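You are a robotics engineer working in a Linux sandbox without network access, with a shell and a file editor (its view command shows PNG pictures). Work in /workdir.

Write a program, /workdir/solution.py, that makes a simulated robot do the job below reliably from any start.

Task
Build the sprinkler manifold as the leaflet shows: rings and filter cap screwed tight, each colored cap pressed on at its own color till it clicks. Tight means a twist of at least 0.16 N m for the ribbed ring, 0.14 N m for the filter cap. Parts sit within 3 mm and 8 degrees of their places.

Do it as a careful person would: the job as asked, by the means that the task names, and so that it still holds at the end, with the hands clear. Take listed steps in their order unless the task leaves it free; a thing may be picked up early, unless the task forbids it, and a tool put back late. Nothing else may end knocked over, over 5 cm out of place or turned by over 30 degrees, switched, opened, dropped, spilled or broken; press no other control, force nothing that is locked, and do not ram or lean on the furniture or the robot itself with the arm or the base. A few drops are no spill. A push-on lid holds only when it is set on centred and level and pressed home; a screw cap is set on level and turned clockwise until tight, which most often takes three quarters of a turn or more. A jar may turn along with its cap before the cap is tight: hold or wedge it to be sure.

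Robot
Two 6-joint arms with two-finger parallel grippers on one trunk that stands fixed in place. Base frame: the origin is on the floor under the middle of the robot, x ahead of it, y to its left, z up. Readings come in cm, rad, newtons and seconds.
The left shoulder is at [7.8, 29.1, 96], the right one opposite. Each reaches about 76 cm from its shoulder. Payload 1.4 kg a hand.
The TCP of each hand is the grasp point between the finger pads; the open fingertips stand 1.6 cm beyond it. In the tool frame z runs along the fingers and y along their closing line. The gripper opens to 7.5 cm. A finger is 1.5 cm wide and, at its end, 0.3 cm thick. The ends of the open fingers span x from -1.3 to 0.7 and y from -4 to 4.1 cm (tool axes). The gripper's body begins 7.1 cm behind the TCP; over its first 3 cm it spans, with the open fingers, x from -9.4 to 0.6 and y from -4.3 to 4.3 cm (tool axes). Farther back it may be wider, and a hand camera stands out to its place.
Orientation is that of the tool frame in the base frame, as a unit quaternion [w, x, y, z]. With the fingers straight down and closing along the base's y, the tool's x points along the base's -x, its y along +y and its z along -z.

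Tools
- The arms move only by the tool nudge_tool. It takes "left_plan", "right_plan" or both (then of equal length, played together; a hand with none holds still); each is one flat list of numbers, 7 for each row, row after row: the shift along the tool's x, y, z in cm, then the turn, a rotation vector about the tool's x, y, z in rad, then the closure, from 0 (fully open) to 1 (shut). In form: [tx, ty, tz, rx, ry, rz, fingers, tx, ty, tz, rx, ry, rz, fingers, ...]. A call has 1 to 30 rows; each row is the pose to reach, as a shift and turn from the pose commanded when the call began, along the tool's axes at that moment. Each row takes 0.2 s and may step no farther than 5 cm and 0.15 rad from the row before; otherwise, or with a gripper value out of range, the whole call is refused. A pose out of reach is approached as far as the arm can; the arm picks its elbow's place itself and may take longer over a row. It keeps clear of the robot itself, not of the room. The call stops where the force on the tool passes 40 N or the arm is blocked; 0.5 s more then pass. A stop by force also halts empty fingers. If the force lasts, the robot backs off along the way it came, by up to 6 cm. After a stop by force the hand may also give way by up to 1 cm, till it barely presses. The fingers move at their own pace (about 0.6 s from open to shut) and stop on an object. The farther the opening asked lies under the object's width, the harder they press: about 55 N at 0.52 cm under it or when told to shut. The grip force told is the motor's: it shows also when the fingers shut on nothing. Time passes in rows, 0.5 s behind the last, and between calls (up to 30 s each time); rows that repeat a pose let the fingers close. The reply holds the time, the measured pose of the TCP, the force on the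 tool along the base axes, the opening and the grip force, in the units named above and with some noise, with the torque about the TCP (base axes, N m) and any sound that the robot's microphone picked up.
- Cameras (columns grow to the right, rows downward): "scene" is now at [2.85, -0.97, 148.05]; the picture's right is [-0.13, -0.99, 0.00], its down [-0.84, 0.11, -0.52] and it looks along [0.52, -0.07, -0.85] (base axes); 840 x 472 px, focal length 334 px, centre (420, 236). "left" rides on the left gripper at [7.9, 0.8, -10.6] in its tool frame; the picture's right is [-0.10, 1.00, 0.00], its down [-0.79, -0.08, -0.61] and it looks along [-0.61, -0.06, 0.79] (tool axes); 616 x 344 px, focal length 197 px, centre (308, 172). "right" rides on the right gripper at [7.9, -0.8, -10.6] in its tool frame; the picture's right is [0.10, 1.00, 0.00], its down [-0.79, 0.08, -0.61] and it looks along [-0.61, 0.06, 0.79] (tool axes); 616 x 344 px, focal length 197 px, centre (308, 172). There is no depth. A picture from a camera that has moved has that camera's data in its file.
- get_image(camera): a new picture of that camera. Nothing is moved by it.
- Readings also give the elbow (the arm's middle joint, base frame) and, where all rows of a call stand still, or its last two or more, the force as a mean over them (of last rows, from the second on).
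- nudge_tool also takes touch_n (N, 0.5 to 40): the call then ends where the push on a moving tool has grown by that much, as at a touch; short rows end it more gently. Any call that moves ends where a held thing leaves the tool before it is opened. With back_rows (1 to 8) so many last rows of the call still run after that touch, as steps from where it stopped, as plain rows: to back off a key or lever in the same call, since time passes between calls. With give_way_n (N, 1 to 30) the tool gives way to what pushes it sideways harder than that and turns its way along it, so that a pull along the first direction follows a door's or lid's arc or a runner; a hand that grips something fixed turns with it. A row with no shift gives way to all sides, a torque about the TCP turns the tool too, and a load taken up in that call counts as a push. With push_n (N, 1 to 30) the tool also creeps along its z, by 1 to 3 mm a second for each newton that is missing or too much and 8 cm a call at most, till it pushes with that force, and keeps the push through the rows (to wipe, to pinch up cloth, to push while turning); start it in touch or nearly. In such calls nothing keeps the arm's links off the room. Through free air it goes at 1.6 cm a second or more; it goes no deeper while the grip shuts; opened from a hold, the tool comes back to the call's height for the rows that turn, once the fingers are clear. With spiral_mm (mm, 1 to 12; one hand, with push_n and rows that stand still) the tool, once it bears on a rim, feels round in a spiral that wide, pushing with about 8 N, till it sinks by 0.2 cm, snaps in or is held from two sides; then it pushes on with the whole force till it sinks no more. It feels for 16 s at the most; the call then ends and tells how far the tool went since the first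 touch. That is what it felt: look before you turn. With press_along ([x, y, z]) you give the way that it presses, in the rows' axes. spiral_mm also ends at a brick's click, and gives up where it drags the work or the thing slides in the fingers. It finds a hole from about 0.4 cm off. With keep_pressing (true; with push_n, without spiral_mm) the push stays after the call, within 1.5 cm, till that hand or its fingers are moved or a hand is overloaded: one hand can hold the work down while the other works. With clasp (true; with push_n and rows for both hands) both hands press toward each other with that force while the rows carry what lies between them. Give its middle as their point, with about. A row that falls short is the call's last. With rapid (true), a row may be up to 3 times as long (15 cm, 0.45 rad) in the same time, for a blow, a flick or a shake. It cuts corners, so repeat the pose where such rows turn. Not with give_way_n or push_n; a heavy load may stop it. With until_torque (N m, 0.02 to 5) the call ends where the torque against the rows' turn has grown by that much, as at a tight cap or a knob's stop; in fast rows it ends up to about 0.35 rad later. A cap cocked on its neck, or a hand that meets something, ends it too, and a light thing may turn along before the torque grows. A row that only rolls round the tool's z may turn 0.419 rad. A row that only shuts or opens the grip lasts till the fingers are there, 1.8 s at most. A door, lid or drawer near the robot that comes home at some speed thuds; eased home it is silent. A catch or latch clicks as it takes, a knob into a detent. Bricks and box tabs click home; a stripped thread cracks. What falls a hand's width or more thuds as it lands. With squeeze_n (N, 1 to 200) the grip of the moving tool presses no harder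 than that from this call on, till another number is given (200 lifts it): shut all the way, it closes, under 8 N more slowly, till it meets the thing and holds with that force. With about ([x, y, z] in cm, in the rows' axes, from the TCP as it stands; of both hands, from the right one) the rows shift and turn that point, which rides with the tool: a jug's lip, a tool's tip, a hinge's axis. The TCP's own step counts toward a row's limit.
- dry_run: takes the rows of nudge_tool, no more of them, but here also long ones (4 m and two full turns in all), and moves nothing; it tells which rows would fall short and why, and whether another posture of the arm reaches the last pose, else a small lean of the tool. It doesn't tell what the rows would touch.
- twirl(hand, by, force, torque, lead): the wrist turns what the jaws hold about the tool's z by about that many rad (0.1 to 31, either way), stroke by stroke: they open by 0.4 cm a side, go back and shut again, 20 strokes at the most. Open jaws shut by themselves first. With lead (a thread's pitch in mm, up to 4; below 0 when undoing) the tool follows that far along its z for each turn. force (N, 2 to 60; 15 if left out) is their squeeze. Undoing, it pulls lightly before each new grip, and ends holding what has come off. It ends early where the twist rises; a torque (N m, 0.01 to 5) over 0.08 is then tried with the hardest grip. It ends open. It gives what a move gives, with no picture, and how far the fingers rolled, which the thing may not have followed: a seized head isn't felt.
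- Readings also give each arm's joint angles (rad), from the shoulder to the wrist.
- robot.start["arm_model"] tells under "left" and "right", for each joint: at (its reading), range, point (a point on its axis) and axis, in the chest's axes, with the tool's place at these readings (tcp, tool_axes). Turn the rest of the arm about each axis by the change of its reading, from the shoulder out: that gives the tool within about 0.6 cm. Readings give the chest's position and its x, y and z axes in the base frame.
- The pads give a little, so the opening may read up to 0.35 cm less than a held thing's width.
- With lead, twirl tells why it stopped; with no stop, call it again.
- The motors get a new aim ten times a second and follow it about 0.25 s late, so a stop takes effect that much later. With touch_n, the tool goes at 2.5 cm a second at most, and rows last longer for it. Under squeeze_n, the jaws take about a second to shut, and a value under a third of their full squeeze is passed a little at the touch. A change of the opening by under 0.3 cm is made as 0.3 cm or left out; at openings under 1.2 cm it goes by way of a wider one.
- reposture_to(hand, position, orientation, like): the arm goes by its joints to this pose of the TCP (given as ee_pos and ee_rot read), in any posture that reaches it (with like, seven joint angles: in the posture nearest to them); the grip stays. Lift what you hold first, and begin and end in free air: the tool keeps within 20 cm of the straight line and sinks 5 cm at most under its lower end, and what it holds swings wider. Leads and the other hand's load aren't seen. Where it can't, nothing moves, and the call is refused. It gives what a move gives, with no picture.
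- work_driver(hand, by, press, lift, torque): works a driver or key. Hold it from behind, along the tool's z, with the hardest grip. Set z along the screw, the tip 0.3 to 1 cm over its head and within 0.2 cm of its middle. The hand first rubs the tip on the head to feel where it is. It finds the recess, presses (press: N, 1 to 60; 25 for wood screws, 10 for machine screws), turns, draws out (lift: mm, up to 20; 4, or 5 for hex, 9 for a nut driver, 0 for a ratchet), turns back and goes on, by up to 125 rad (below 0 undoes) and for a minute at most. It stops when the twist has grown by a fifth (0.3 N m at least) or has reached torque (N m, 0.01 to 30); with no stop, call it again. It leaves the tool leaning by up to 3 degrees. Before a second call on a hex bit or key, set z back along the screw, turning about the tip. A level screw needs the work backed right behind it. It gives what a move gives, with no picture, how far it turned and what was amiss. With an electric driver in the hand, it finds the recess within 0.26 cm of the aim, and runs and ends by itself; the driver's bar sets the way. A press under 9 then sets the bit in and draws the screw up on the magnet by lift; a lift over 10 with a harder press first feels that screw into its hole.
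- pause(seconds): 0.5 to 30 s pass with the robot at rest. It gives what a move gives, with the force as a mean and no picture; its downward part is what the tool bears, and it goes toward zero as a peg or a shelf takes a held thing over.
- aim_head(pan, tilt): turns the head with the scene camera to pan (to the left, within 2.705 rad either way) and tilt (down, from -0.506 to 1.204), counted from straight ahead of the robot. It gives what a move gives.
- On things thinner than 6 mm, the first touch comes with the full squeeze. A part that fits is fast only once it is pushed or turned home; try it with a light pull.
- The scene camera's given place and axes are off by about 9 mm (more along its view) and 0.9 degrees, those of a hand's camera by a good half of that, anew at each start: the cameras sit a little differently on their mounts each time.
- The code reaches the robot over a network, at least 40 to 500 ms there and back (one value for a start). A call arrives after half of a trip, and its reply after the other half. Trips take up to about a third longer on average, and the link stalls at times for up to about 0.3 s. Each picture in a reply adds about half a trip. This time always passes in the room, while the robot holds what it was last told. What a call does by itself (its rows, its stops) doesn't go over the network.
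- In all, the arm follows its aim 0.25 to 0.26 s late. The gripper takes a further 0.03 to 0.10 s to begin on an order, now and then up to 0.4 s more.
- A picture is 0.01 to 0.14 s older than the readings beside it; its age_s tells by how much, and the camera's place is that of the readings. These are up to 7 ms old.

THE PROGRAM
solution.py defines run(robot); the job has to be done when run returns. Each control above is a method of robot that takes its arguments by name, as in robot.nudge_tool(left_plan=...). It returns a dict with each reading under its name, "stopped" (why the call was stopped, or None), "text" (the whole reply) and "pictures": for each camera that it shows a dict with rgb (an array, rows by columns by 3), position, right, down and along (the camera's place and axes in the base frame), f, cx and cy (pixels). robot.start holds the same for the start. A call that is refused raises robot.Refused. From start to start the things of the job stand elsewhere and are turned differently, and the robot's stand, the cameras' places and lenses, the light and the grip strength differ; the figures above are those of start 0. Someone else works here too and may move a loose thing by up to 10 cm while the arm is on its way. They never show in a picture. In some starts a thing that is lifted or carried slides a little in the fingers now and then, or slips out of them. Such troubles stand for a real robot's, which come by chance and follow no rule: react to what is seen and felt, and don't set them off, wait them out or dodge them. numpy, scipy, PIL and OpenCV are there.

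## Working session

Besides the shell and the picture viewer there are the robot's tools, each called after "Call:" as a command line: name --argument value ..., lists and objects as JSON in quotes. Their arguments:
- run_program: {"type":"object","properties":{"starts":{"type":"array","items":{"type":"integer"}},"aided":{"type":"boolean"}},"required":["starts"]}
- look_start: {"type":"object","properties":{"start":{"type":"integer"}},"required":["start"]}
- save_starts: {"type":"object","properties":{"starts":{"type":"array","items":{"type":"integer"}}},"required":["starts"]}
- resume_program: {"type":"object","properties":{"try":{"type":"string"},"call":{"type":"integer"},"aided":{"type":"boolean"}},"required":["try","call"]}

Start 0 reads:
t: 0.0
left_ee_pos: [29.23, 16.23, 99.41]
left_ee_rot: [0.0, 0.002, 1.0, 0.003]
left_ft_force: [0.0, -0.8, -0.2]
left_moment: [-0.01, 0.03, -0.01]
left_opening: 7.5
left_finger_force: 0.0
left_joint angles: [0.466, 0.143, 0.0, 1.616, 1.386, 1.578, 0.463]
left_elbow: [11.19, 27.39, 122.12]
right_ee_pos: [27.35, -43.99, 99.26]
right_ee_rot: [-0.001, 0.001, 1.0, -0.003]
right_ft_force: [0.3, -0.1, -0.3]
right_moment: [-0.02, -0.01, -0.01]
right_opening: 7.5
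right_finger_force: 0.1
right_joint angles: [-0.494, 0.079, 0.0, 1.695, 1.367, 1.578, -0.492]
right_elbow: [9.62, -31.91, 122.31]
chest position: [0.01, 0.01, 96.0]
chest axes: [[1.0, -0.0002, 0.0], [0.0002, 1.0, 0.0], [0.0, 0.0, 1.0]]
head pan, tilt: [-0.129, 1.019]
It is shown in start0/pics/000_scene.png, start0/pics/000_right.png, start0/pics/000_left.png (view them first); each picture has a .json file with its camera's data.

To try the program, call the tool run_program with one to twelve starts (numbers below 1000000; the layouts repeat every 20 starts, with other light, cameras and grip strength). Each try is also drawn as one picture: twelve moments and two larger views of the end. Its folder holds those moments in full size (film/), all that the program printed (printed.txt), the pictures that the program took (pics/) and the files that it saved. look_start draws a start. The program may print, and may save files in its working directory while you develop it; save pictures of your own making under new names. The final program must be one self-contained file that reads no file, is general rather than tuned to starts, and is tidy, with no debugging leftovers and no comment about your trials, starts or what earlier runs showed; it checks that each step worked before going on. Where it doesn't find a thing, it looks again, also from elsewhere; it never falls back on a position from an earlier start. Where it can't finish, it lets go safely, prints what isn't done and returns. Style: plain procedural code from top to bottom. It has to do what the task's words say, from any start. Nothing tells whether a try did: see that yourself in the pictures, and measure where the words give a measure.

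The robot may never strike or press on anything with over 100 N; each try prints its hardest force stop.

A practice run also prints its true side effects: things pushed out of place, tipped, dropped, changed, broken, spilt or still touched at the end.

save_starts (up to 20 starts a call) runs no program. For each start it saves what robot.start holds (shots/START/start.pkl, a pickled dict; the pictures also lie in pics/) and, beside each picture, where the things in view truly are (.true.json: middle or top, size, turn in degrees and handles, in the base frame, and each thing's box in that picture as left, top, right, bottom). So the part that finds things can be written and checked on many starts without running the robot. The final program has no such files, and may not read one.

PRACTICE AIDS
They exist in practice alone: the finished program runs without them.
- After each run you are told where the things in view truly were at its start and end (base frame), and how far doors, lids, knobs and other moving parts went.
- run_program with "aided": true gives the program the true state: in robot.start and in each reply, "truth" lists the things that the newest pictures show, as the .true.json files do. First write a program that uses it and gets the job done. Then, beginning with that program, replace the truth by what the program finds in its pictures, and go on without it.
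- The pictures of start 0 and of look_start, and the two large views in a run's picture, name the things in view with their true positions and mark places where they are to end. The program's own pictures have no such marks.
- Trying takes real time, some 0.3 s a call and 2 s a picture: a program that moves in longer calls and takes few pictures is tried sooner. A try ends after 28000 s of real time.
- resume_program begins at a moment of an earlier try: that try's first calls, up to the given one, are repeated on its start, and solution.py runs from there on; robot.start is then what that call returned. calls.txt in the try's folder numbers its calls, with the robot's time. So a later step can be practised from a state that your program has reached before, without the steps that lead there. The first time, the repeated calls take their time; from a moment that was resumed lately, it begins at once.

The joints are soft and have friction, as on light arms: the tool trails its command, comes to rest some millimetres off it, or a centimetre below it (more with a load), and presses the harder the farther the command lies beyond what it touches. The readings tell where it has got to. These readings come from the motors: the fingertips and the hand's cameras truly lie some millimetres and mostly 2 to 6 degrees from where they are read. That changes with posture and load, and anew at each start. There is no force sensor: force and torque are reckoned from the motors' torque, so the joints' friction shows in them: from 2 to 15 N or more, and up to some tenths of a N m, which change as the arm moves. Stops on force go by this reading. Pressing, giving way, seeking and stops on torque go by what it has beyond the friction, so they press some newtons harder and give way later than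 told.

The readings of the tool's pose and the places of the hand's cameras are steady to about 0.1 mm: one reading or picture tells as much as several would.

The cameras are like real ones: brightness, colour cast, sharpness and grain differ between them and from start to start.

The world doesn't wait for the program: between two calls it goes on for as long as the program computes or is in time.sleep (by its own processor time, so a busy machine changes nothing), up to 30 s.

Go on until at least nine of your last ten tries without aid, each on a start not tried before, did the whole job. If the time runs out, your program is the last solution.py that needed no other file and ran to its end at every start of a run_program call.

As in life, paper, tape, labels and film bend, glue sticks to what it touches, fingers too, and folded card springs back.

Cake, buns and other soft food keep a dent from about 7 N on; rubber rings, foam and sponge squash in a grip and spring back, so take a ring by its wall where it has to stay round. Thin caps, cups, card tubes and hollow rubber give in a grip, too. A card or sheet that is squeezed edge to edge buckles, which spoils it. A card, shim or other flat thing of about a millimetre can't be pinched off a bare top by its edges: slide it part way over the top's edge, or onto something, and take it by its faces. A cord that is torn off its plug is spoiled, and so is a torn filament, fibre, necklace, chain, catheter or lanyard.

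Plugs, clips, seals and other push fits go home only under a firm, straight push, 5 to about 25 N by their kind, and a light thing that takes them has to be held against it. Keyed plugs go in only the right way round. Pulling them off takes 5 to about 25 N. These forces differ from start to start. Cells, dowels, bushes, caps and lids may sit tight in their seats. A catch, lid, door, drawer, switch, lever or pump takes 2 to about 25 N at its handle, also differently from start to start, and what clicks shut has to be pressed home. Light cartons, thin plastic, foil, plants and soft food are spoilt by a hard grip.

```bash
cd /workdir; ls -laR . | head -50; cat start0/pics/*.json; nproc; free -g; python3 --version
```

```text
.:
total 16
drwxr-xr-x  4 agent agent 4096 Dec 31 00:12 .
drwxr-xr-x 22 root  root  4096 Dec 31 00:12 ..
drwxr-xr-x  2 agent agent 4096 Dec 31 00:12 pics
drwxr-xr-x  3 agent agent 4096 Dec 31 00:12 start0

./pics:
total 8
drwxr-xr-x 2 agent agent 4096 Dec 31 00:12 .
drwxr-xr-x 4 agent agent 4096 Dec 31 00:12 ..

./start0:
total 12
drwxr-xr-x 3 agent agent 4096 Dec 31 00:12 .
drwxr-xr-x 4 agent agent 4096 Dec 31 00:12 ..
drwxr-xr-x 2 agent agent 4096 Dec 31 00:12 pics

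./start0/pics:
total 1292
drwxr-xr-x 2 agent agent   4096 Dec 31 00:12 .
drwxr-xr-x 3 agent agent   4096 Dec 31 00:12 ..
-rw-r--r-- 1 agent agent    193 Jan  1  1970 000_left.json
-rw-r--r-- 1 agent agent 330405 Jan  1  1970 000_left.png
-rw-r--r-- 1 agent agent    196 Jan  1  1970 000_right.json
-rw-r--r-- 1 agent agent 348638 Jan  1  1970 000_right.png
-rw-r--r-- 1 agent agent    193 Jan  1  1970 000_scene.json
-rw-r--r-- 1 agent agent 614546 Jan  1  1970 000_scene.png
{"position": [21.3, 16.99, 110.14], "right": [0.099, 0.995, 0.0059], "down": [0.7877, -0.0821, 0.6106], "along": [0.6081, -0.0558, -0.792], "f": 197.3, "cx": 308.0, "cy": 172.0, "age_s": 0.037}{"position": [19.41, -44.64, 109.83], "right": [-0.0968, 0.9953, -0.0082], "down": [0.7889, 0.0817, 0.609], "along": [0.6067, 0.0525, -0.7932], "f": 197.3, "cx": 308.0, "cy": 172.0, "age_s": 0.05}{"position": [2.85, -0.97, 148.05], "right": [-0.129, -0.9916, 0.0], "down": [-0.845, 0.1099, -0.5233], "along": [0.519, -0.0675, -0.8521], "f": 334.0, "cx": 420.0, "cy": 236.0, "age_s": 0.038}2
               total        used        free      shared  buff/cache   available
Mem:               3           0           3           0           0           3
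Swap:              0           0           0
Python 3.13.15
```

View /workdir/start0/pics/000_scene.png

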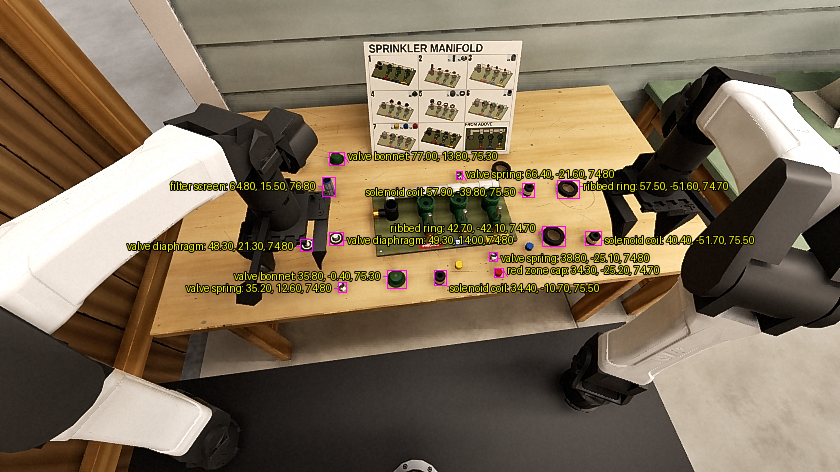

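View /workdir/start0/pics/000_right.png

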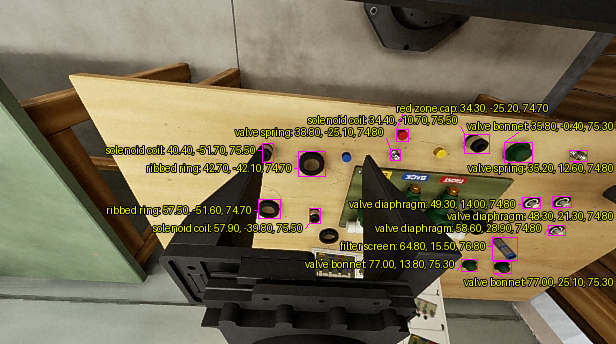

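View /workdir/start0/pics/000_left.png

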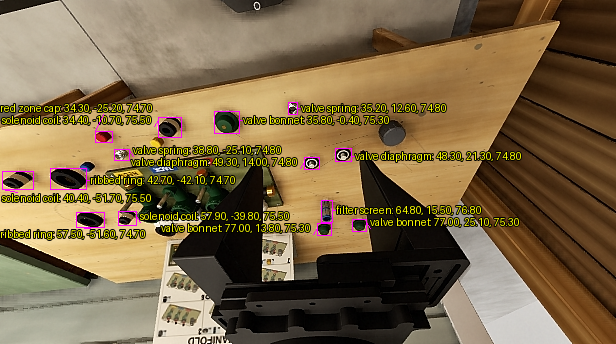

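Call:
save_starts --starts '[0,1,2,3,4,5,6,7,8,9,10,11,12,13,14,15,16,17,18,19]'

```text
shots/0: start.pkl, pics/000_scene.true.json, pics/000_right.true.json, pics/000_left.true.json
shots/1: start.pkl, pics/000_scene.true.json, pics/000_right.true.json, pics/000_left.true.json
shots/2: start.pkl, pics/000_scene.true.json, pics/000_right.true.json, pics/000_left.true.json
shots/3: start.pkl, pics/000_scene.true.json, pics/000_right.true.json, pics/000_left.true.json
shots/4: start.pkl, pics/000_scene.true.json, pics/000_right.true.json, pics/000_left.true.json
shots/5: start.pkl, pics/000_scene.true.json, pics/000_right.true.json, pics/000_left.true.json
shots/6: start.pkl, pics/000_scene.true.json, pics/000_right.true.json, pics/000_left.true.json
shots/7: start.pkl, pics/000_scene.true.json, pics/000_right.true.json, pics/000_left.true.json
shots/8: start.pkl, pics/000_scene.true.json, pics/000_right.true.json, pics/000_left.true.json
shots/9: start.pkl, pics/000_scene.true.json, pics/000_right.true.json, pics/000_left.true.json
shots/10: start.pkl, pics/000_scene.true.json, pics/000_right.true.json, pics/000_left.true.json
shots/11: start.pkl, pics/000_scene.true.json, pics/000_right.true.json, pics/000_left.true.json
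shots/12: start.pkl, pics/000_scene.true.json, pics/000_right.true.json, pics/000_left.true.json
shots/13: start.pkl, pics/000_scene.true.json, pics/000_right.true.json, pics/000_left.true.json
shots/14: start.pkl, pics/000_scene.true.json, pics/000_right.true.json, pics/000_left.true.json
shots/15: start.pkl, pics/000_scene.true.json, pics/000_right.true.json, pics/000_left.true.json
shots/16: start.pkl, pics/000_scene.true.json, pics/000_right.true.json, pics/000_left.true.json
shots/17: start.pkl, pics/000_scene.true.json, pics/000_right.true.json, pics/000_left.true.json
shots/18: start.pkl, pics/000_scene.true.json, pics/000_right.true.json, pics/000_left.true.json
shots/19: start.pkl, pics/000_scene.true.json, pics/000_right.true.json, pics/000_left.true.json
```

```bash
cd /workdir; ls -R shots/0; cat shots/0/pics/000_scene.true.json; echo; python3 -c "
import pickle,pprint
s=pickle.load(open('shots/0/start.pkl','rb'))
for k,v in s.items():
    if k=='pictures':
        for c,p in v.items(): print(c,{a:(b if a!='rgb' else b.shape) for a,b in p.items()})
    else: print(k, pprint.pformat(v,width=200))
"; pip list 2>/dev/null; which gcc g++ cc clang
```

```text
shots/0:
pics
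start.pkl

shots/0/pics:
000_left.json
000_left.png
000_left.true.json
000_right.json
000_right.png
000_right.true.json
000_scene.json
000_scene.png
000_scene.true.json
{"time_s": 0.0, "things": [{"name": "valve diaphragm", "centre": [48.3, 21.3, 74.8], "size": [3.6, 3.6, 1.6], "yaw": 151.0, "tilt": 0, "foot_top_z": [74.0, 75.6], "box": [300, 239, 312, 251]}, {"name": "valve spring", "centre": [35.2, 12.6, 74.8], "size": [1.7, 1.7, 1.6], "yaw": 22.0, "tilt": 0, "foot_top_z": [74.0, 75.6], "box": [338, 282, 346, 292]}, {"name": "valve bonnet", "centre": [35.8, -0.4, 75.3], "size": [4.5, 4.5, 2.6], "yaw": 65.0, "tilt": 0, "foot_top_z": [74.0, 76.5], "box": [387, 270, 406, 288]}, {"name": "solenoid coil", "centre": [34.4, -10.7, 75.5], "size": [2.7, 2.7, 3.0], "yaw": 156.0, "tilt": 0, "foot_top_z": [74.0, 77.0], "box": [434, 270, 446, 285]}, {"name": "valve diaphragm", "centre": [49.3, 14.0, 74.8], "size": [3.6, 3.6, 1.6], "yaw": -108.0, "tilt": 0, "foot_top_z": [74.0, 75.6], "box": [329, 232, 343, 245]}, {"name": "valve spring", "centre": [66.4, -21.6, 74.8], "size": [1.7, 1.7, 1.6], "yaw": 136.0, "tilt": 0, "foot_top_z": [74.0, 75.6], "box": [456, 171, 462, 179]}, {"name": "valve bonnet", "centre": [77.0, 25.1, 75.3], "size": [4.5, 4.5, 2.6], "yaw": -143.0, "tilt": 0, "foot_top_z": [74.0, 76.5]}, {"name": "solenoid coil", "centre": [40.4, -51.7, 75.5], "size": [2.7, 2.7, 3.0], "yaw": 127.0, "tilt": 0, "foot_top_z": [74.0, 77.0], "box": [585, 231, 601, 245]}, {"name": "valve diaphragm", "centre": [58.6, 28.9, 74.8], "size": [3.6, 3.6, 1.6], "yaw": -154.0, "tilt": 0, "foot_top_z": [74.0, 75.6]}, {"name": "valve spring", "centre": [38.8, -25.1, 74.8], "size": [1.7, 1.7, 1.6], "yaw": -170.0, "tilt": 0, "foot_top_z": [74.0, 75.6], "box": [489, 252, 497, 261]}, {"name": "valve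 bonnet", "centre": [77.0, 13.8, 75.3], "size": [4.5, 4.5, 2.6], "yaw": 40.0, "tilt": 0, "foot_top_z": [74.0, 76.5], "box": [329, 152, 344, 165]}, {"name": "solenoid coil", "centre": [57.9, -39.8, 75.5], "size": [2.7, 2.7, 3.0], "yaw": -153.0, "tilt": 0, "foot_top_z": [74.0, 77.0], "box": [522, 183, 534, 197]}, {"name": "filter screen", "centre": [64.8, 15.5, 76.8], "size": [2.5, 2.5, 5.6], "yaw": 4.0, "tilt": 0, "foot_top_z": [74.0, 79.6], "box": [322, 177, 335, 196]}, {"name": "ribbed ring", "centre": [42.7, -42.1, 74.7], "size": [5.6, 5.6, 1.5], "yaw": 164.0, "tilt": 0, "foot_top_z": [74.0, 75.5], "box": [542, 226, 565, 246]}, {"name": "red zone cap", "centre": [34.3, -25.2, 74.7], "size": [1.9, 1.9, 1.4], "yaw": -141.0, "tilt": 0, "foot_top_z": [74.0, 75.4], "box": [494, 268, 503, 277]}, {"name": "ribbed ring", "centre": [57.5, -51.6, 74.7], "size": [5.6, 5.6, 1.5], "yaw": -29.0, "tilt": 0, "foot_top_z": [74.0, 75.5], "box": [557, 180, 579, 198]}]}
stopped None
text ('t: 0.0\n'
 'left_ee_pos: [29.23, 16.23, 99.41]\n'
 'left_ee_rot: [0.0, 0.002, 1.0, 0.003]\n'
 'left_ft_force: [0.0, -0.8, -0.2]\n'
 'left_moment: [-0.01, 0.03, -0.01]\n'
 'left_opening: 7.5\n'
 'left_finger_force: 0.0\n'
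 'left_joint angles: [0.466, 0.143, 0.0, 1.616, 1.386, 1.578, 0.463]\n'
 'left_elbow: [11.19, 27.39, 122.12]\n'
 'right_ee_pos: [27.35, -43.99, 99.26]\n'
 'right_ee_rot: [-0.001, 0.001, 1.0, -0.003]\n'
 'right_ft_force: [0.3, -0.1, -0.3]\n'
 'right_moment: [-0.02, -0.01, -0.01]\n'
 'right_opening: 7.5\n'
 'right_finger_force: 0.1\n'
 'right_joint angles: [-0.494, 0.079, 0.0, 1.695, 1.367, 1.578, -0.492]\n'
 'right_elbow: [9.62, -31.91, 122.31]\n'
 'chest position: [0.01, 0.01, 96.0]\n'
 'chest axes: [[1.0, -0.0002, 0.0], [0.0002, 1.0, 0.0], [0.0, 0.0, 1.0]]\n'
 'head pan, tilt: [-0.129, 1.019]')
t 0.0
left_ee_pos [29.23, 16.23, 99.41]
left_ee_rot [0.0, 0.002, 1.0, 0.003]
left_ft_force [0.0, -0.8, -0.2]
left_moment [-0.01, 0.03, -0.01]
left_opening 7.5
left_finger_force 0.0
left_joint angles [0.466, 0.143, 0.0, 1.616, 1.386, 1.578, 0.463]
left_elbow [11.19, 27.39, 122.12]
right_ee_pos [27.35, -43.99, 99.26]
right_ee_rot [-0.001, 0.001, 1.0, -0.003]
right_ft_force [0.3, -0.1, -0.3]
right_moment [-0.02, -0.01, -0.01]
right_opening 7.5
right_finger_force 0.1
right_joint angles [-0.494, 0.079, 0.0, 1.695, 1.367, 1.578, -0.492]
right_elbow [9.62, -31.91, 122.31]
chest position [0.01, 0.01, 96.0]
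chest axes [[1.0, -0.0002, 0.0], [0.0002, 1.0, 0.0], [0.0, 0.0, 1.0]]
head pan, tilt [-0.129, 1.019]
scene {'position': array([  2.85,  -0.97, 148.05]), 'right': array([-0.129 , -0.9916,  0.    ]), 'down': array([-0.845 ,  0.1099, -0.5233]), 'along': array([ 0.519 , -0.0675, -0.8521]), 'f': 334.0, 'cx': 420.0, 'cy': 236.0, 'age_s': 0.038, 'rgb': (472, 840, 3)}
right {'position': array([ 19.41, -44.64, 109.83]), 'right': array([-0.0968,  0.9953, -0.0082]), 'down': array([0.7889, 0.0817, 0.609 ]), 'along': array([ 0.6067,  0.0525, -0.7932]), 'f': 197.3, 'cx': 308.0, 'cy': 172.0, 'age_s': 0.05, 'rgb': (344, 616, 3)}
left {'position': array([ 21.3 ,  16.99, 110.14]), 'right': array([0.099 , 0.995 , 0.0059]), 'down': array([ 0.7877, -0.0821,  0.6106]), 'along': array([ 0.6081, -0.0558, -0.792 ]), 'f': 197.3, 'cx': 308.0, 'cy': 172.0, 'age_s': 0.037, 'rgb': (344, 616, 3)}
arm_model {'left': {'at': [0.46548, 0.14294, 0.0, 1.616, 1.38632, 1.57708, 0.46286],
          'axis': [[0.0, 0.0, -1.0], [0.4489, 0.8936, 0.0], [0.0, 0.0, 0.0], [0.4489, 0.8936, 0.0], [0.4489, 0.8936, 0.0], [0.8936, -0.4489, -0.0037], [0.0004, -0.0073, 1.0]],
          'point': [[6.0, 30.0, -4.09], [7.79, 29.1, 0.0], [7.79, 29.1, 0.0], [11.15, 27.41, 26.13], [33.66, 16.1, 27.44], [37.16, 14.35, 20.03], [33.63, 16.15, 16.51]],
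          'range': [[-2.58309, 3.01942], [-1.53589, 2.05949], [0.0, 0.0], [0.03491, 3.05433], [-1.53589, 1.53589], [0.03491, 3.10669], [-2.05949, 2.05949]],
          'slides': [False, False, False, False, False, False, False],
          'tcp': [29.23, 16.25, 3.41],
          'tool_axes': [[-1.0, 0.0026, 0.0005], [0.0026, 1.0, 0.0073], [-0.0004, 0.0073, -1.0]]},
 'right': {'at': [-0.4934, 0.07854, 0.0, 1.69437, 1.36712, 1.5783, -0.49166],
           'axis': [[0.0, 0.0, 1.0], [0.4737, 0.8807, 0.0], [0.0, 0.0, 0.0], [0.4737, 0.8807, 0.0], [0.4737, 0.8807, 0.0], [-0.8807, 0.4737, -0.0014], [-0.0023, -0.0072, -1.0]],
           'point': [[6.0, -30.0, -4.09], [7.76, -30.95, 0.0], [7.76, -30.95, 0.0], [9.59, -31.93, 26.32], [31.79, -43.87, 27.28], [35.27, -45.74, 19.88], [31.79, -43.9, 16.35]],
           'range': [[-2.58309, 3.01942], [-1.53589, 2.05949], [0.0, 0.0], [0.03491, 3.05433], [-1.53589, 1.53589], [0.03491, 3.10669], [-2.05949, 2.05949]],
           'slides': [False, False, False, False, False, False, False],
           'tcp': [27.36, -43.99, 3.26],
           'tool_axes': [[-1.0, 0.0018, 0.0022], [0.0018, 1.0, -0.0072], [-0.0023, -0.0072, -1.0]]}}which: no gcc in (/usr/local/sbin:/usr/local/bin:/usr/sbin:/usr/bin:/sbin:/bin)
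which: no g++ in (/usr/local/sbin:/usr/local/bin:/usr/sbin:/usr/bin:/sbin:/bin)
which: no cc in (/usr/local/sbin:/usr/local/bin:/usr/sbin:/usr/bin:/sbin:/bin)
which: no clang in (/usr/local/sbin:/usr/local/bin:/usr/sbin:/usr/bin:/sbin:/bin)
```

```bash
cd /workdir; python3 -c "
import numpy, scipy, PIL, cv2
print(numpy.__version__, scipy.__version__, PIL.__version__, cv2.__version__)
import pkgutil
print([m.name for m in pkgutil.iter_modules() if 'site-packages' in str(m.module_finder)])
"; df -h /workdir /tmp; cat > /tmp/m.py <<'E'
import pickle, numpy as np, cv2, json
ims=[]
for i in range(20):
    s=pickle.load(open(f'shots/{i}/start.pkl','rb'))
    ims.append(s['pictures']['scene']['rgb'][:,:,::-1])
    print(i, s['left_ee_pos'], s['right_ee_pos'], s['head pan, tilt'], s['pictures']['scene']['f'], s['pictures']['left']['f'], s['chest position'])
for k in range(5):
    a=ims[4*k:4*k+4]
    cv2.imwrite(f'/tmp/mont{k}.png', np.vstack([np.hstack(a[:2]),np.hstack(a[2:])]))
cv2.imwrite('/tmp/z.png', cv2.resize(ims[0][30:300,330:560],None,fx=5,fy=5,interpolation=cv2.INTER_CUBIC))
E
python3 /tmp/m.py
```

```text
2.3.5 1.16.1 12.3.0 4.12.0
['OpenGL', 'PIL', 'absl', 'etils', 'fsspec', 'glfw', 'importlib_resources', 'mujoco', 'numpy', 'scipy', 'typing_extensions', 'zipp']
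Filesystem      Size  Used Avail Use% Mounted on
/dev/vda        252G  1.4G   80G   2% /
/dev/vda        252G  1.4G   80G   2% /
0 [29.23, 16.23, 99.41] [27.35, -43.99, 99.26] [-0.129, 1.019] 334.0 197.3 [0.01, 0.01, 96.0]
1 [27.51, 44.11, 99.17] [29.98, -14.67, 99.45] [-0.407, 0.956] 339.9 197.3 [0.01, -0.0, 96.0]
2 [25.04, 47.25, 99.04] [26.84, -44.88, 101.78] [-0.016, 0.977] 305.8 197.3 [0.0, 0.01, 96.0]
3 [26.78, 5.45, 99.43] [32.27, -22.69, 99.43] [-0.346, 1.089] 311.1 197.3 [-0.0, -0.01, 96.0]
4 [29.34, 40.95, 99.16] [29.62, -26.11, 102.13] [-0.417, 1.009] 283.5 197.3 [-0.01, -0.02, 95.99]
5 [30.11, 14.17, 99.42] [26.6, -45.22, 99.2] [-0.103, 1.014] 362.7 197.3 [0.01, 0.01, 96.0]
6 [26.09, 8.02, 99.41] [30.41, -13.93, 99.44] [-0.145, 1.051] 326.1 197.3 [-0.0, -0.01, 95.99]
7 [30.05, 39.63, 99.22] [32.33, -22.52, 99.47] [-0.318, 0.955] 317.1 197.3 [0.0, -0.03, 96.0]
8 [29.53, 15.52, 99.41] [26.53, -45.3, 99.18] [-0.18, 1.052] 378.2 197.3 [0.01, -0.0, 96.0]
9 [26.46, 6.93, 99.42] [24.37, -48.18, 99.38] [-0.016, 1.023] 380.0 197.3 [0.0, 0.01, 96.02]
10 [30.29, 14.31, 99.43] [30.2, -14.28, 99.4] [-0.166, 1.044] 385.2 197.3 [0.01, -0.01, 96.0]
11 [31.07, 12.1, 99.43] [29.98, -14.62, 99.44] [-0.419, 1.117] 386.8 197.3 [0.0, 0.01, 96.0]
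12 [26.27, 7.44, 99.41] [31.57, -23.61, 99.44] [-0.309, 0.997] 324.3 197.3 [-0.01, -0.01, 95.97]
13 [29.6, 15.4, 99.42] [31.47, -11.27, 99.44] [-0.11, 1.016] 303.5 197.3 [-0.0, -0.01, 96.01]
14 [29.21, 16.4, 99.4] [28.17, -42.73, 98.97] [0.005, 1.098] 288.7 197.3 [-0.02, 0.0, 96.01]
15 [30.81, 37.16, 99.17] [31.34, -35.47, 99.39] [-0.52, 1.18] 374.9 197.3 [-0.02, -0.01, 96.02]
16 [27.55, 43.95, 99.27] [28.95, -16.58, 102.24] [-0.183, 0.883] 377.4 197.3 [-0.01, 0.01, 95.98]
17 [26.75, 45.1, 99.06] [28.86, -16.73, 99.42] [-0.002, 1.018] 380.7 197.3 [-0.0, -0.01, 96.01]
18 [30.71, 13.01, 99.42] [25.89, -45.94, 99.2] [-0.279, 1.051] 317.1 197.3 [0.0, -0.01, 95.99]
19 [31.59, 11.01, 99.41] [29.29, -16.24, 102.27] [-0.23, 1.056] 336.0 197.3 [-0.0, 0.01, 95.99]
```

View /tmp/z.png

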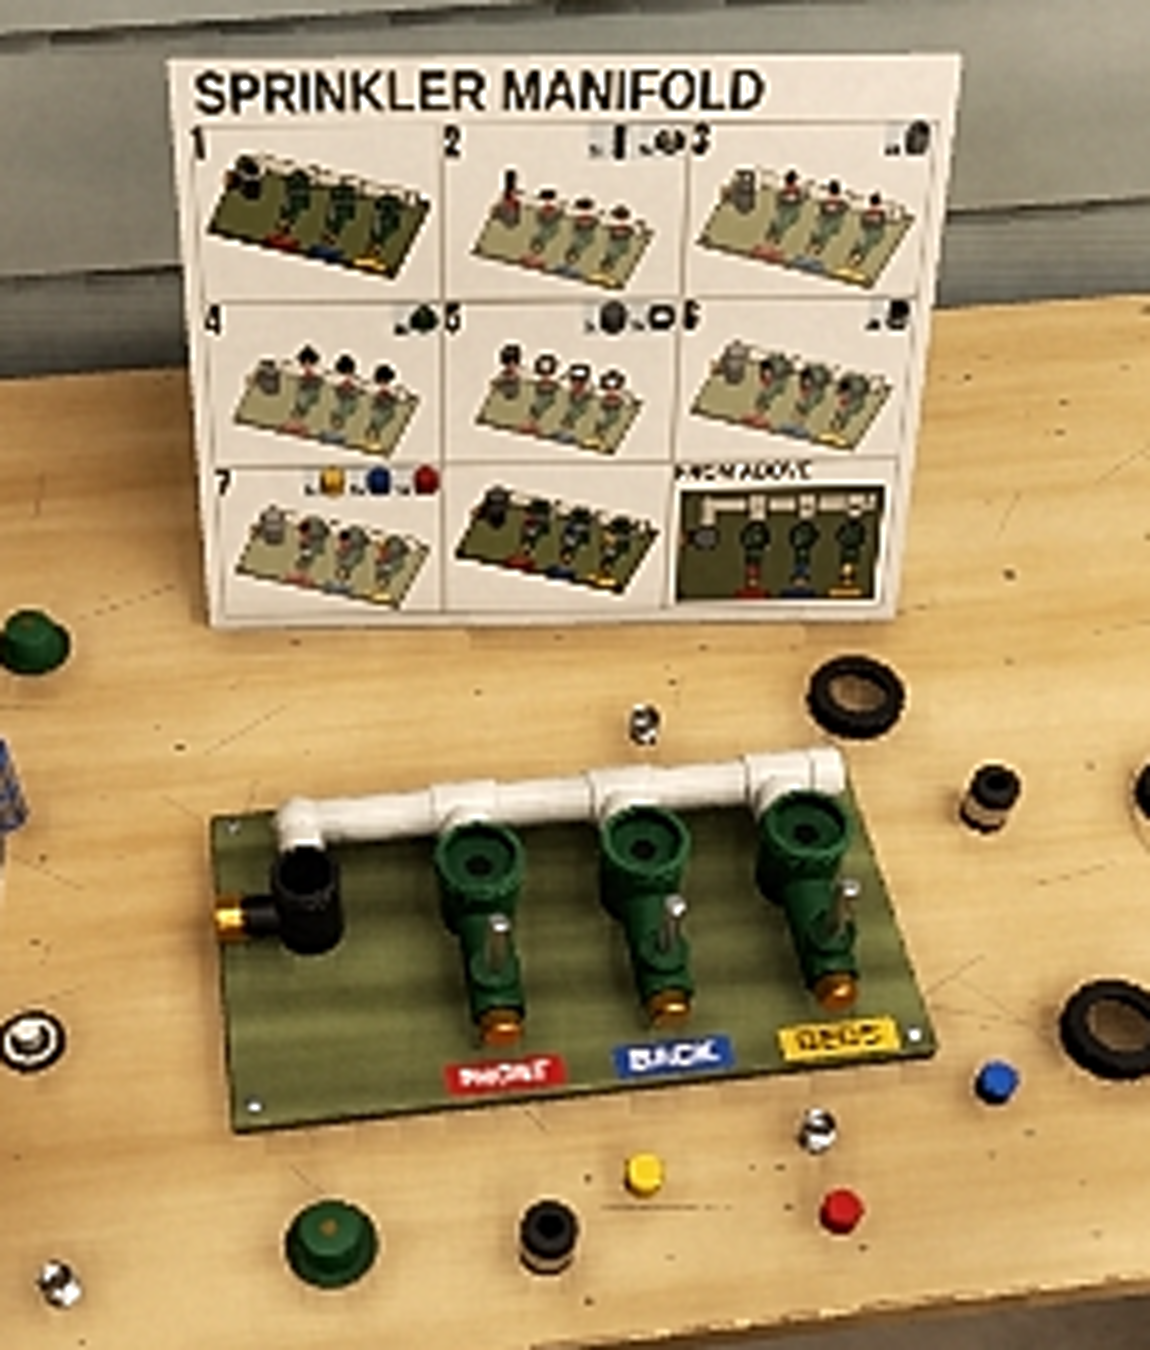

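View /tmp/mont0.png

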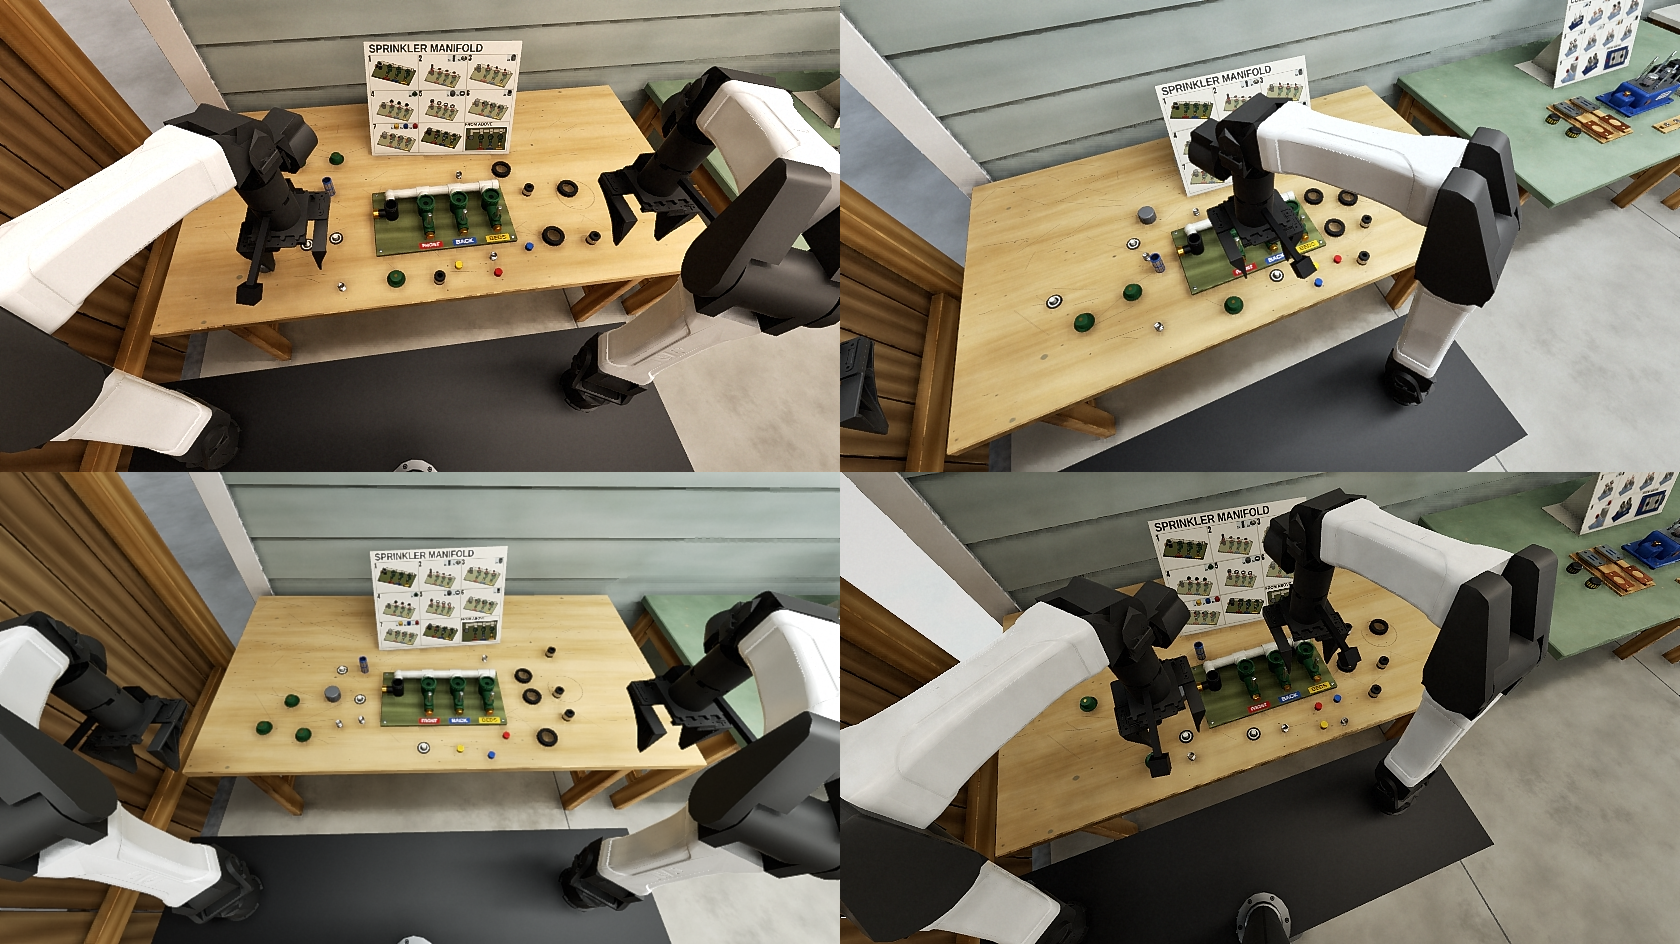

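```bash
cd /workdir; cat > /tmp/t.py <<'E'
import json, collections
for i in range(20):
    T={}
    for c in ['scene','left','right']:
        for t in json.load(open(f'shots/{i}/pics/000_{c}.true.json'))['things']:
            T[(t['name'],tuple(t['centre']))]=t
    print(i,len(T), dict(collections.Counter(k[0] for k in T)))
    if i<3:
        for k,t in sorted(T.items()): print('   ',{a:b for a,b in t.items() if a!='box'})
E
python3 /tmp/t.py
```

```text
0 16 {'valve diaphragm': 3, 'valve spring': 3, 'valve bonnet': 3, 'solenoid coil': 3, 'filter screen': 1, 'ribbed ring': 2, 'red zone cap': 1}
    {'name': 'filter screen', 'centre': [64.8, 15.5, 76.8], 'size': [2.5, 2.5, 5.6], 'yaw': 4.0, 'tilt': 0, 'foot_top_z': [74.0, 79.6]}
    {'name': 'red zone cap', 'centre': [34.3, -25.2, 74.7], 'size': [1.9, 1.9, 1.4], 'yaw': -141.0, 'tilt': 0, 'foot_top_z': [74.0, 75.4]}
    {'name': 'ribbed ring', 'centre': [42.7, -42.1, 74.7], 'size': [5.6, 5.6, 1.5], 'yaw': 164.0, 'tilt': 0, 'foot_top_z': [74.0, 75.5]}
    {'name': 'ribbed ring', 'centre': [57.5, -51.6, 74.7], 'size': [5.6, 5.6, 1.5], 'yaw': -29.0, 'tilt': 0, 'foot_top_z': [74.0, 75.5]}
    {'name': 'solenoid coil', 'centre': [34.4, -10.7, 75.5], 'size': [2.7, 2.7, 3.0], 'yaw': 156.0, 'tilt': 0, 'foot_top_z': [74.0, 77.0]}
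    {'name': 'solenoid coil', 'centre': [40.4, -51.7, 75.5], 'size': [2.7, 2.7, 3.0], 'yaw': 127.0, 'tilt': 0, 'foot_top_z': [74.0, 77.0]}
    {'name': 'solenoid coil', 'centre': [57.9, -39.8, 75.5], 'size': [2.7, 2.7, 3.0], 'yaw': -153.0, 'tilt': 0, 'foot_top_z': [74.0, 77.0]}
    {'name': 'valve bonnet', 'centre': [35.8, -0.4, 75.3], 'size': [4.5, 4.5, 2.6], 'yaw': 65.0, 'tilt': 0, 'foot_top_z': [74.0, 76.5]}
    {'name': 'valve bonnet', 'centre': [77.0, 13.8, 75.3], 'size': [4.5, 4.5, 2.6], 'yaw': 40.0, 'tilt': 0, 'foot_top_z': [74.0, 76.5]}
    {'name': 'valve bonnet', 'centre': [77.0, 25.1, 75.3], 'size': [4.5, 4.5, 2.6], 'yaw': -143.0, 'tilt': 0, 'foot_top_z': [74.0, 76.5]}
    {'name': 'valve diaphragm', 'centre': [48.3, 21.3, 74.8], 'size': [3.6, 3.6, 1.6], 'yaw': 151.0, 'tilt': 0, 'foot_top_z': [74.0, 75.6]}
    {'name': 'valve diaphragm', 'centre': [49.3, 14.0, 74.8], 'size': [3.6, 3.6, 1.6], 'yaw': -108.0, 'tilt': 0, 'foot_top_z': [74.0, 75.6]}
    {'name': 'valve diaphragm', 'centre': [58.6, 28.9, 74.8], 'size': [3.6, 3.6, 1.6], 'yaw': -154.0, 'tilt': 0, 'foot_top_z': [74.0, 75.6]}
    {'name': 'valve spring', 'centre': [35.2, 12.6, 74.8], 'size': [1.7, 1.7, 1.6], 'yaw': 22.0, 'tilt': 0, 'foot_top_z': [74.0, 75.6]}
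    {'name': 'valve spring', 'centre': [38.8, -25.1, 74.8], 'size': [1.7, 1.7, 1.6], 'yaw': -170.0, 'tilt': 0, 'foot_top_z': [74.0, 75.6]}
    {'name': 'valve spring', 'centre': [66.4, -21.6, 74.8], 'size': [1.7, 1.7, 1.6], 'yaw': 136.0, 'tilt': 0, 'foot_top_z': [74.0, 75.6]}
1 16 {'valve diaphragm': 3, 'valve spring': 3, 'valve bonnet': 3, 'solenoid coil': 3, 'filter screen': 1, 'ribbed ring': 2, 'red zone cap': 1}
    {'name': 'filter screen', 'centre': [52.9, 4.2, 76.8], 'size': [2.5, 2.5, 5.6], 'yaw': -10.0, 'tilt': 0, 'foot_top_z': [74.0, 79.6]}
    {'name': 'red zone cap', 'centre': [37.5, -37.8, 74.7], 'size': [1.9, 1.9, 1.4], 'yaw': 7.0, 'tilt': 0, 'foot_top_z': [74.0, 75.4]}
    {'name': 'ribbed ring', 'centre': [46.4, -42.2, 74.7], 'size': [5.6, 5.6, 1.5], 'yaw': 47.0, 'tilt': 0, 'foot_top_z': [74.0, 75.5]}
    {'name': 'ribbed ring', 'centre': [54.4, -51.2, 74.7], 'size': [5.6, 5.6, 1.5], 'yaw': 109.0, 'tilt': 0, 'foot_top_z': [74.0, 75.5]}
    {'name': 'solenoid coil', 'centre': [34.9, -43.4, 75.5], 'size': [2.7, 2.7, 3.0], 'yaw': -77.0, 'tilt': 0, 'foot_top_z': [74.0, 77.0]}
    {'name': 'solenoid coil', 'centre': [44.5, -50.6, 75.5], 'size': [2.7, 2.7, 3.0], 'yaw': -133.0, 'tilt': 0, 'foot_top_z': [74.0, 77.0]}
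    {'name': 'solenoid coil', 'centre': [61.1, -58.7, 75.5], 'size': [2.7, 2.7, 3.0], 'yaw': -134.0, 'tilt': 0, 'foot_top_z': [74.0, 77.0]}
    {'name': 'valve bonnet', 'centre': [36.1, -9.3, 75.3], 'size': [4.5, 4.5, 2.6], 'yaw': -140.0, 'tilt': 0, 'foot_top_z': [74.0, 76.5]}
    {'name': 'valve bonnet', 'centre': [45.5, 23.2, 75.3], 'size': [4.5, 4.5, 2.6], 'yaw': -24.0, 'tilt': 0, 'foot_top_z': [74.0, 76.5]}
    {'name': 'valve bonnet', 'centre': [48.7, 11.7, 75.3], 'size': [4.5, 4.5, 2.6], 'yaw': -26.0, 'tilt': 0, 'foot_top_z': [74.0, 76.5]}
    {'name': 'valve diaphragm', 'centre': [39.5, -21.8, 74.8], 'size': [3.6, 3.6, 1.6], 'yaw': -54.0, 'tilt': 0, 'foot_top_z': [74.0, 75.6]}
    {'name': 'valve diaphragm', 'centre': [53.8, 29.3, 74.8], 'size': [3.6, 3.6, 1.6], 'yaw': -167.0, 'tilt': 0, 'foot_top_z': [74.0, 75.6]}
    {'name': 'valve diaphragm', 'centre': [63.1, 9.0, 74.8], 'size': [3.6, 3.6, 1.6], 'yaw': 147.0, 'tilt': 0, 'foot_top_z': [74.0, 75.6]}
    {'name': 'valve spring', 'centre': [37.8, 7.9, 74.8], 'size': [1.7, 1.7, 1.6], 'yaw': -148.0, 'tilt': 0, 'foot_top_z': [74.0, 75.6]}
    {'name': 'valve spring', 'centre': [57.3, 6.5, 74.8], 'size': [1.7, 1.7, 1.6], 'yaw': 19.0, 'tilt': 0, 'foot_top_z': [74.0, 75.6]}
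    {'name': 'valve spring', 'centre': [66.5, -9.4, 74.8], 'size': [1.7, 1.7, 1.6], 'yaw': -119.0, 'tilt': 0, 'foot_top_z': [74.0, 75.6]}
2 16 {'valve diaphragm': 3, 'valve spring': 3, 'valve bonnet': 3, 'solenoid coil': 3, 'filter screen': 1, 'ribbed ring': 2, 'red zone cap': 1}
    {'name': 'filter screen', 'centre': [69.0, 15.1, 76.8], 'size': [2.5, 2.5, 5.6], 'yaw': 3.0, 'tilt': 0, 'foot_top_z': [74.0, 79.6]}
    {'name': 'red zone cap', 'centre': [43.9, -26.5, 74.7], 'size': [1.9, 1.9, 1.4], 'yaw': -12.0, 'tilt': 0, 'foot_top_z': [74.0, 75.4]}
    {'name': 'ribbed ring', 'centre': [43.1, -37.9, 74.7], 'size': [5.6, 5.6, 1.5], 'yaw': -109.0, 'tilt': 0, 'foot_top_z': [74.0, 75.5]}
    {'name': 'ribbed ring', 'centre': [57.3, -36.9, 74.7], 'size': [5.6, 5.6, 1.5], 'yaw': -91.0, 'tilt': 0, 'foot_top_z': [74.0, 75.5]}
    {'name': 'solenoid coil', 'centre': [49.9, -45.6, 75.5], 'size': [2.7, 2.7, 3.0], 'yaw': 178.0, 'tilt': 0, 'foot_top_z': [74.0, 77.0]}
    {'name': 'solenoid coil', 'centre': [58.2, -45.0, 75.5], 'size': [2.7, 2.7, 3.0], 'yaw': -78.0, 'tilt': 0, 'foot_top_z': [74.0, 77.0]}
    {'name': 'solenoid coil', 'centre': [75.2, -47.1, 75.5], 'size': [2.7, 2.7, 3.0], 'yaw': -22.0, 'tilt': 0, 'foot_top_z': [74.0, 77.0]}
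    {'name': 'valve bonnet', 'centre': [44.9, 30.2, 75.3], 'size': [4.5, 4.5, 2.6], 'yaw': 15.0, 'tilt': 0, 'foot_top_z': [74.0, 76.5]}
    {'name': 'valve bonnet', 'centre': [47.3, 41.6, 75.3], 'size': [4.5, 4.5, 2.6], 'yaw': -176.0, 'tilt': 0, 'foot_top_z': [74.0, 76.5]}
    {'name': 'valve bonnet', 'centre': [56.6, 35.8, 75.3], 'size': [4.5, 4.5, 2.6], 'yaw': -112.0, 'tilt': 0, 'foot_top_z': [74.0, 76.5]}
    {'name': 'valve diaphragm', 'centre': [40.6, -3.2, 74.8], 'size': [3.6, 3.6, 1.6], 'yaw': -132.0, 'tilt': 0, 'foot_top_z': [74.0, 75.6]}
    {'name': 'valve diaphragm', 'centre': [57.3, 15.6, 74.8], 'size': [3.6, 3.6, 1.6], 'yaw': -119.0, 'tilt': 0, 'foot_top_z': [74.0, 75.6]}
    {'name': 'valve diaphragm', 'centre': [69.1, 22.4, 74.8], 'size': [3.6, 3.6, 1.6], 'yaw': -139.0, 'tilt': 0, 'foot_top_z': [74.0, 75.6]}
    {'name': 'valve spring', 'centre': [48.3, 20.7, 74.8], 'size': [1.7, 1.7, 1.6], 'yaw': -114.0, 'tilt': 0, 'foot_top_z': [74.0, 75.6]}
    {'name': 'valve spring', 'centre': [49.5, 14.4, 74.8], 'size': [1.7, 1.7, 1.6], 'yaw': 177.0, 'tilt': 0, 'foot_top_z': [74.0, 75.6]}
    {'name': 'valve spring', 'centre': [73.3, -24.6, 74.8], 'size': [1.7, 1.7, 1.6], 'yaw': 145.0, 'tilt': 0, 'foot_top_z': [74.0, 75.6]}
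3 16 {'valve diaphragm': 3, 'valve spring': 3, 'valve bonnet': 3, 'solenoid coil': 3, 'filter screen': 1, 'ribbed ring': 2, 'red zone cap': 1}
4 16 {'valve diaphragm': 3, 'valve spring': 3, 'valve bonnet': 3, 'solenoid coil': 3, 'filter screen': 1, 'ribbed ring': 2, 'red zone cap': 1}
5 16 {'valve diaphragm': 3, 'valve spring': 3, 'valve bonnet': 3, 'solenoid coil': 3, 'filter screen': 1, 'ribbed ring': 2, 'red zone cap': 1}
6 16 {'valve diaphragm': 3, 'valve spring': 3, 'valve bonnet': 3, 'solenoid coil': 3, 'filter screen': 1, 'ribbed ring': 2, 'red zone cap': 1}
7 16 {'valve diaphragm': 3, 'valve spring': 3, 'valve bonnet': 3, 'solenoid coil': 3, 'filter screen': 1, 'ribbed ring': 2, 'red zone cap': 1}
8 16 {'valve diaphragm': 3, 'valve spring': 3, 'valve bonnet': 3, 'solenoid coil': 3, 'filter screen': 1, 'ribbed ring': 2, 'red zone cap': 1}
9 16 {'valve diaphragm': 3, 'valve spring': 3, 'valve bonnet': 3, 'solenoid coil': 3, 'filter screen': 1, 'ribbed ring': 2, 'red zone cap': 1}
10 16 {'valve diaphragm': 3, 'valve spring': 3, 'valve bonnet': 3, 'solenoid coil': 3, 'filter screen': 1, 'ribbed ring': 2, 'red zone cap': 1}
11 16 {'valve diaphragm': 3, 'valve spring': 3, 'valve bonnet': 3, 'solenoid coil': 2, 'filter screen': 1, 'ribbed ring': 2, 'red zone cap': 1, 'blue zone cap': 1}
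12 16 {'valve diaphragm': 3, 'valve spring': 2, 'valve bonnet': 3, 'solenoid coil': 3, 'filter screen': 1, 'ribbed ring': 2, 'red zone cap': 1, 'blue zone cap': 1}
13 16 {'valve diaphragm': 3, 'valve spring': 3, 'valve bonnet': 3, 'solenoid coil': 3, 'filter screen': 1, 'ribbed ring': 2, 'red zone cap': 1}
14 16 {'valve diaphragm': 3, 'valve spring': 3, 'valve bonnet': 3, 'solenoid coil': 3, 'filter screen': 1, 'ribbed ring': 2, 'red zone cap': 1}
15 16 {'valve diaphragm': 3, 'valve spring': 3, 'valve bonnet': 3, 'solenoid coil': 3, 'filter screen': 1, 'ribbed ring': 2, 'red zone cap': 1}
16 16 {'valve diaphragm': 3, 'valve spring': 3, 'valve bonnet': 3, 'solenoid coil': 3, 'filter screen': 1, 'ribbed ring': 2, 'red zone cap': 1}
17 16 {'valve diaphragm': 3, 'valve spring': 3, 'valve bonnet': 3, 'solenoid coil': 3, 'filter screen': 1, 'ribbed ring': 2, 'red zone cap': 1}
18 16 {'valve diaphragm': 3, 'valve spring': 3, 'valve bonnet': 3, 'solenoid coil': 3, 'filter screen': 1, 'ribbed ring': 2, 'red zone cap': 1}
19 16 {'valve diaphragm': 3, 'valve spring': 3, 'valve bonnet': 3, 'solenoid coil': 3, 'filter screen': 1, 'ribbed ring': 2, 'red zone cap': 1}
```

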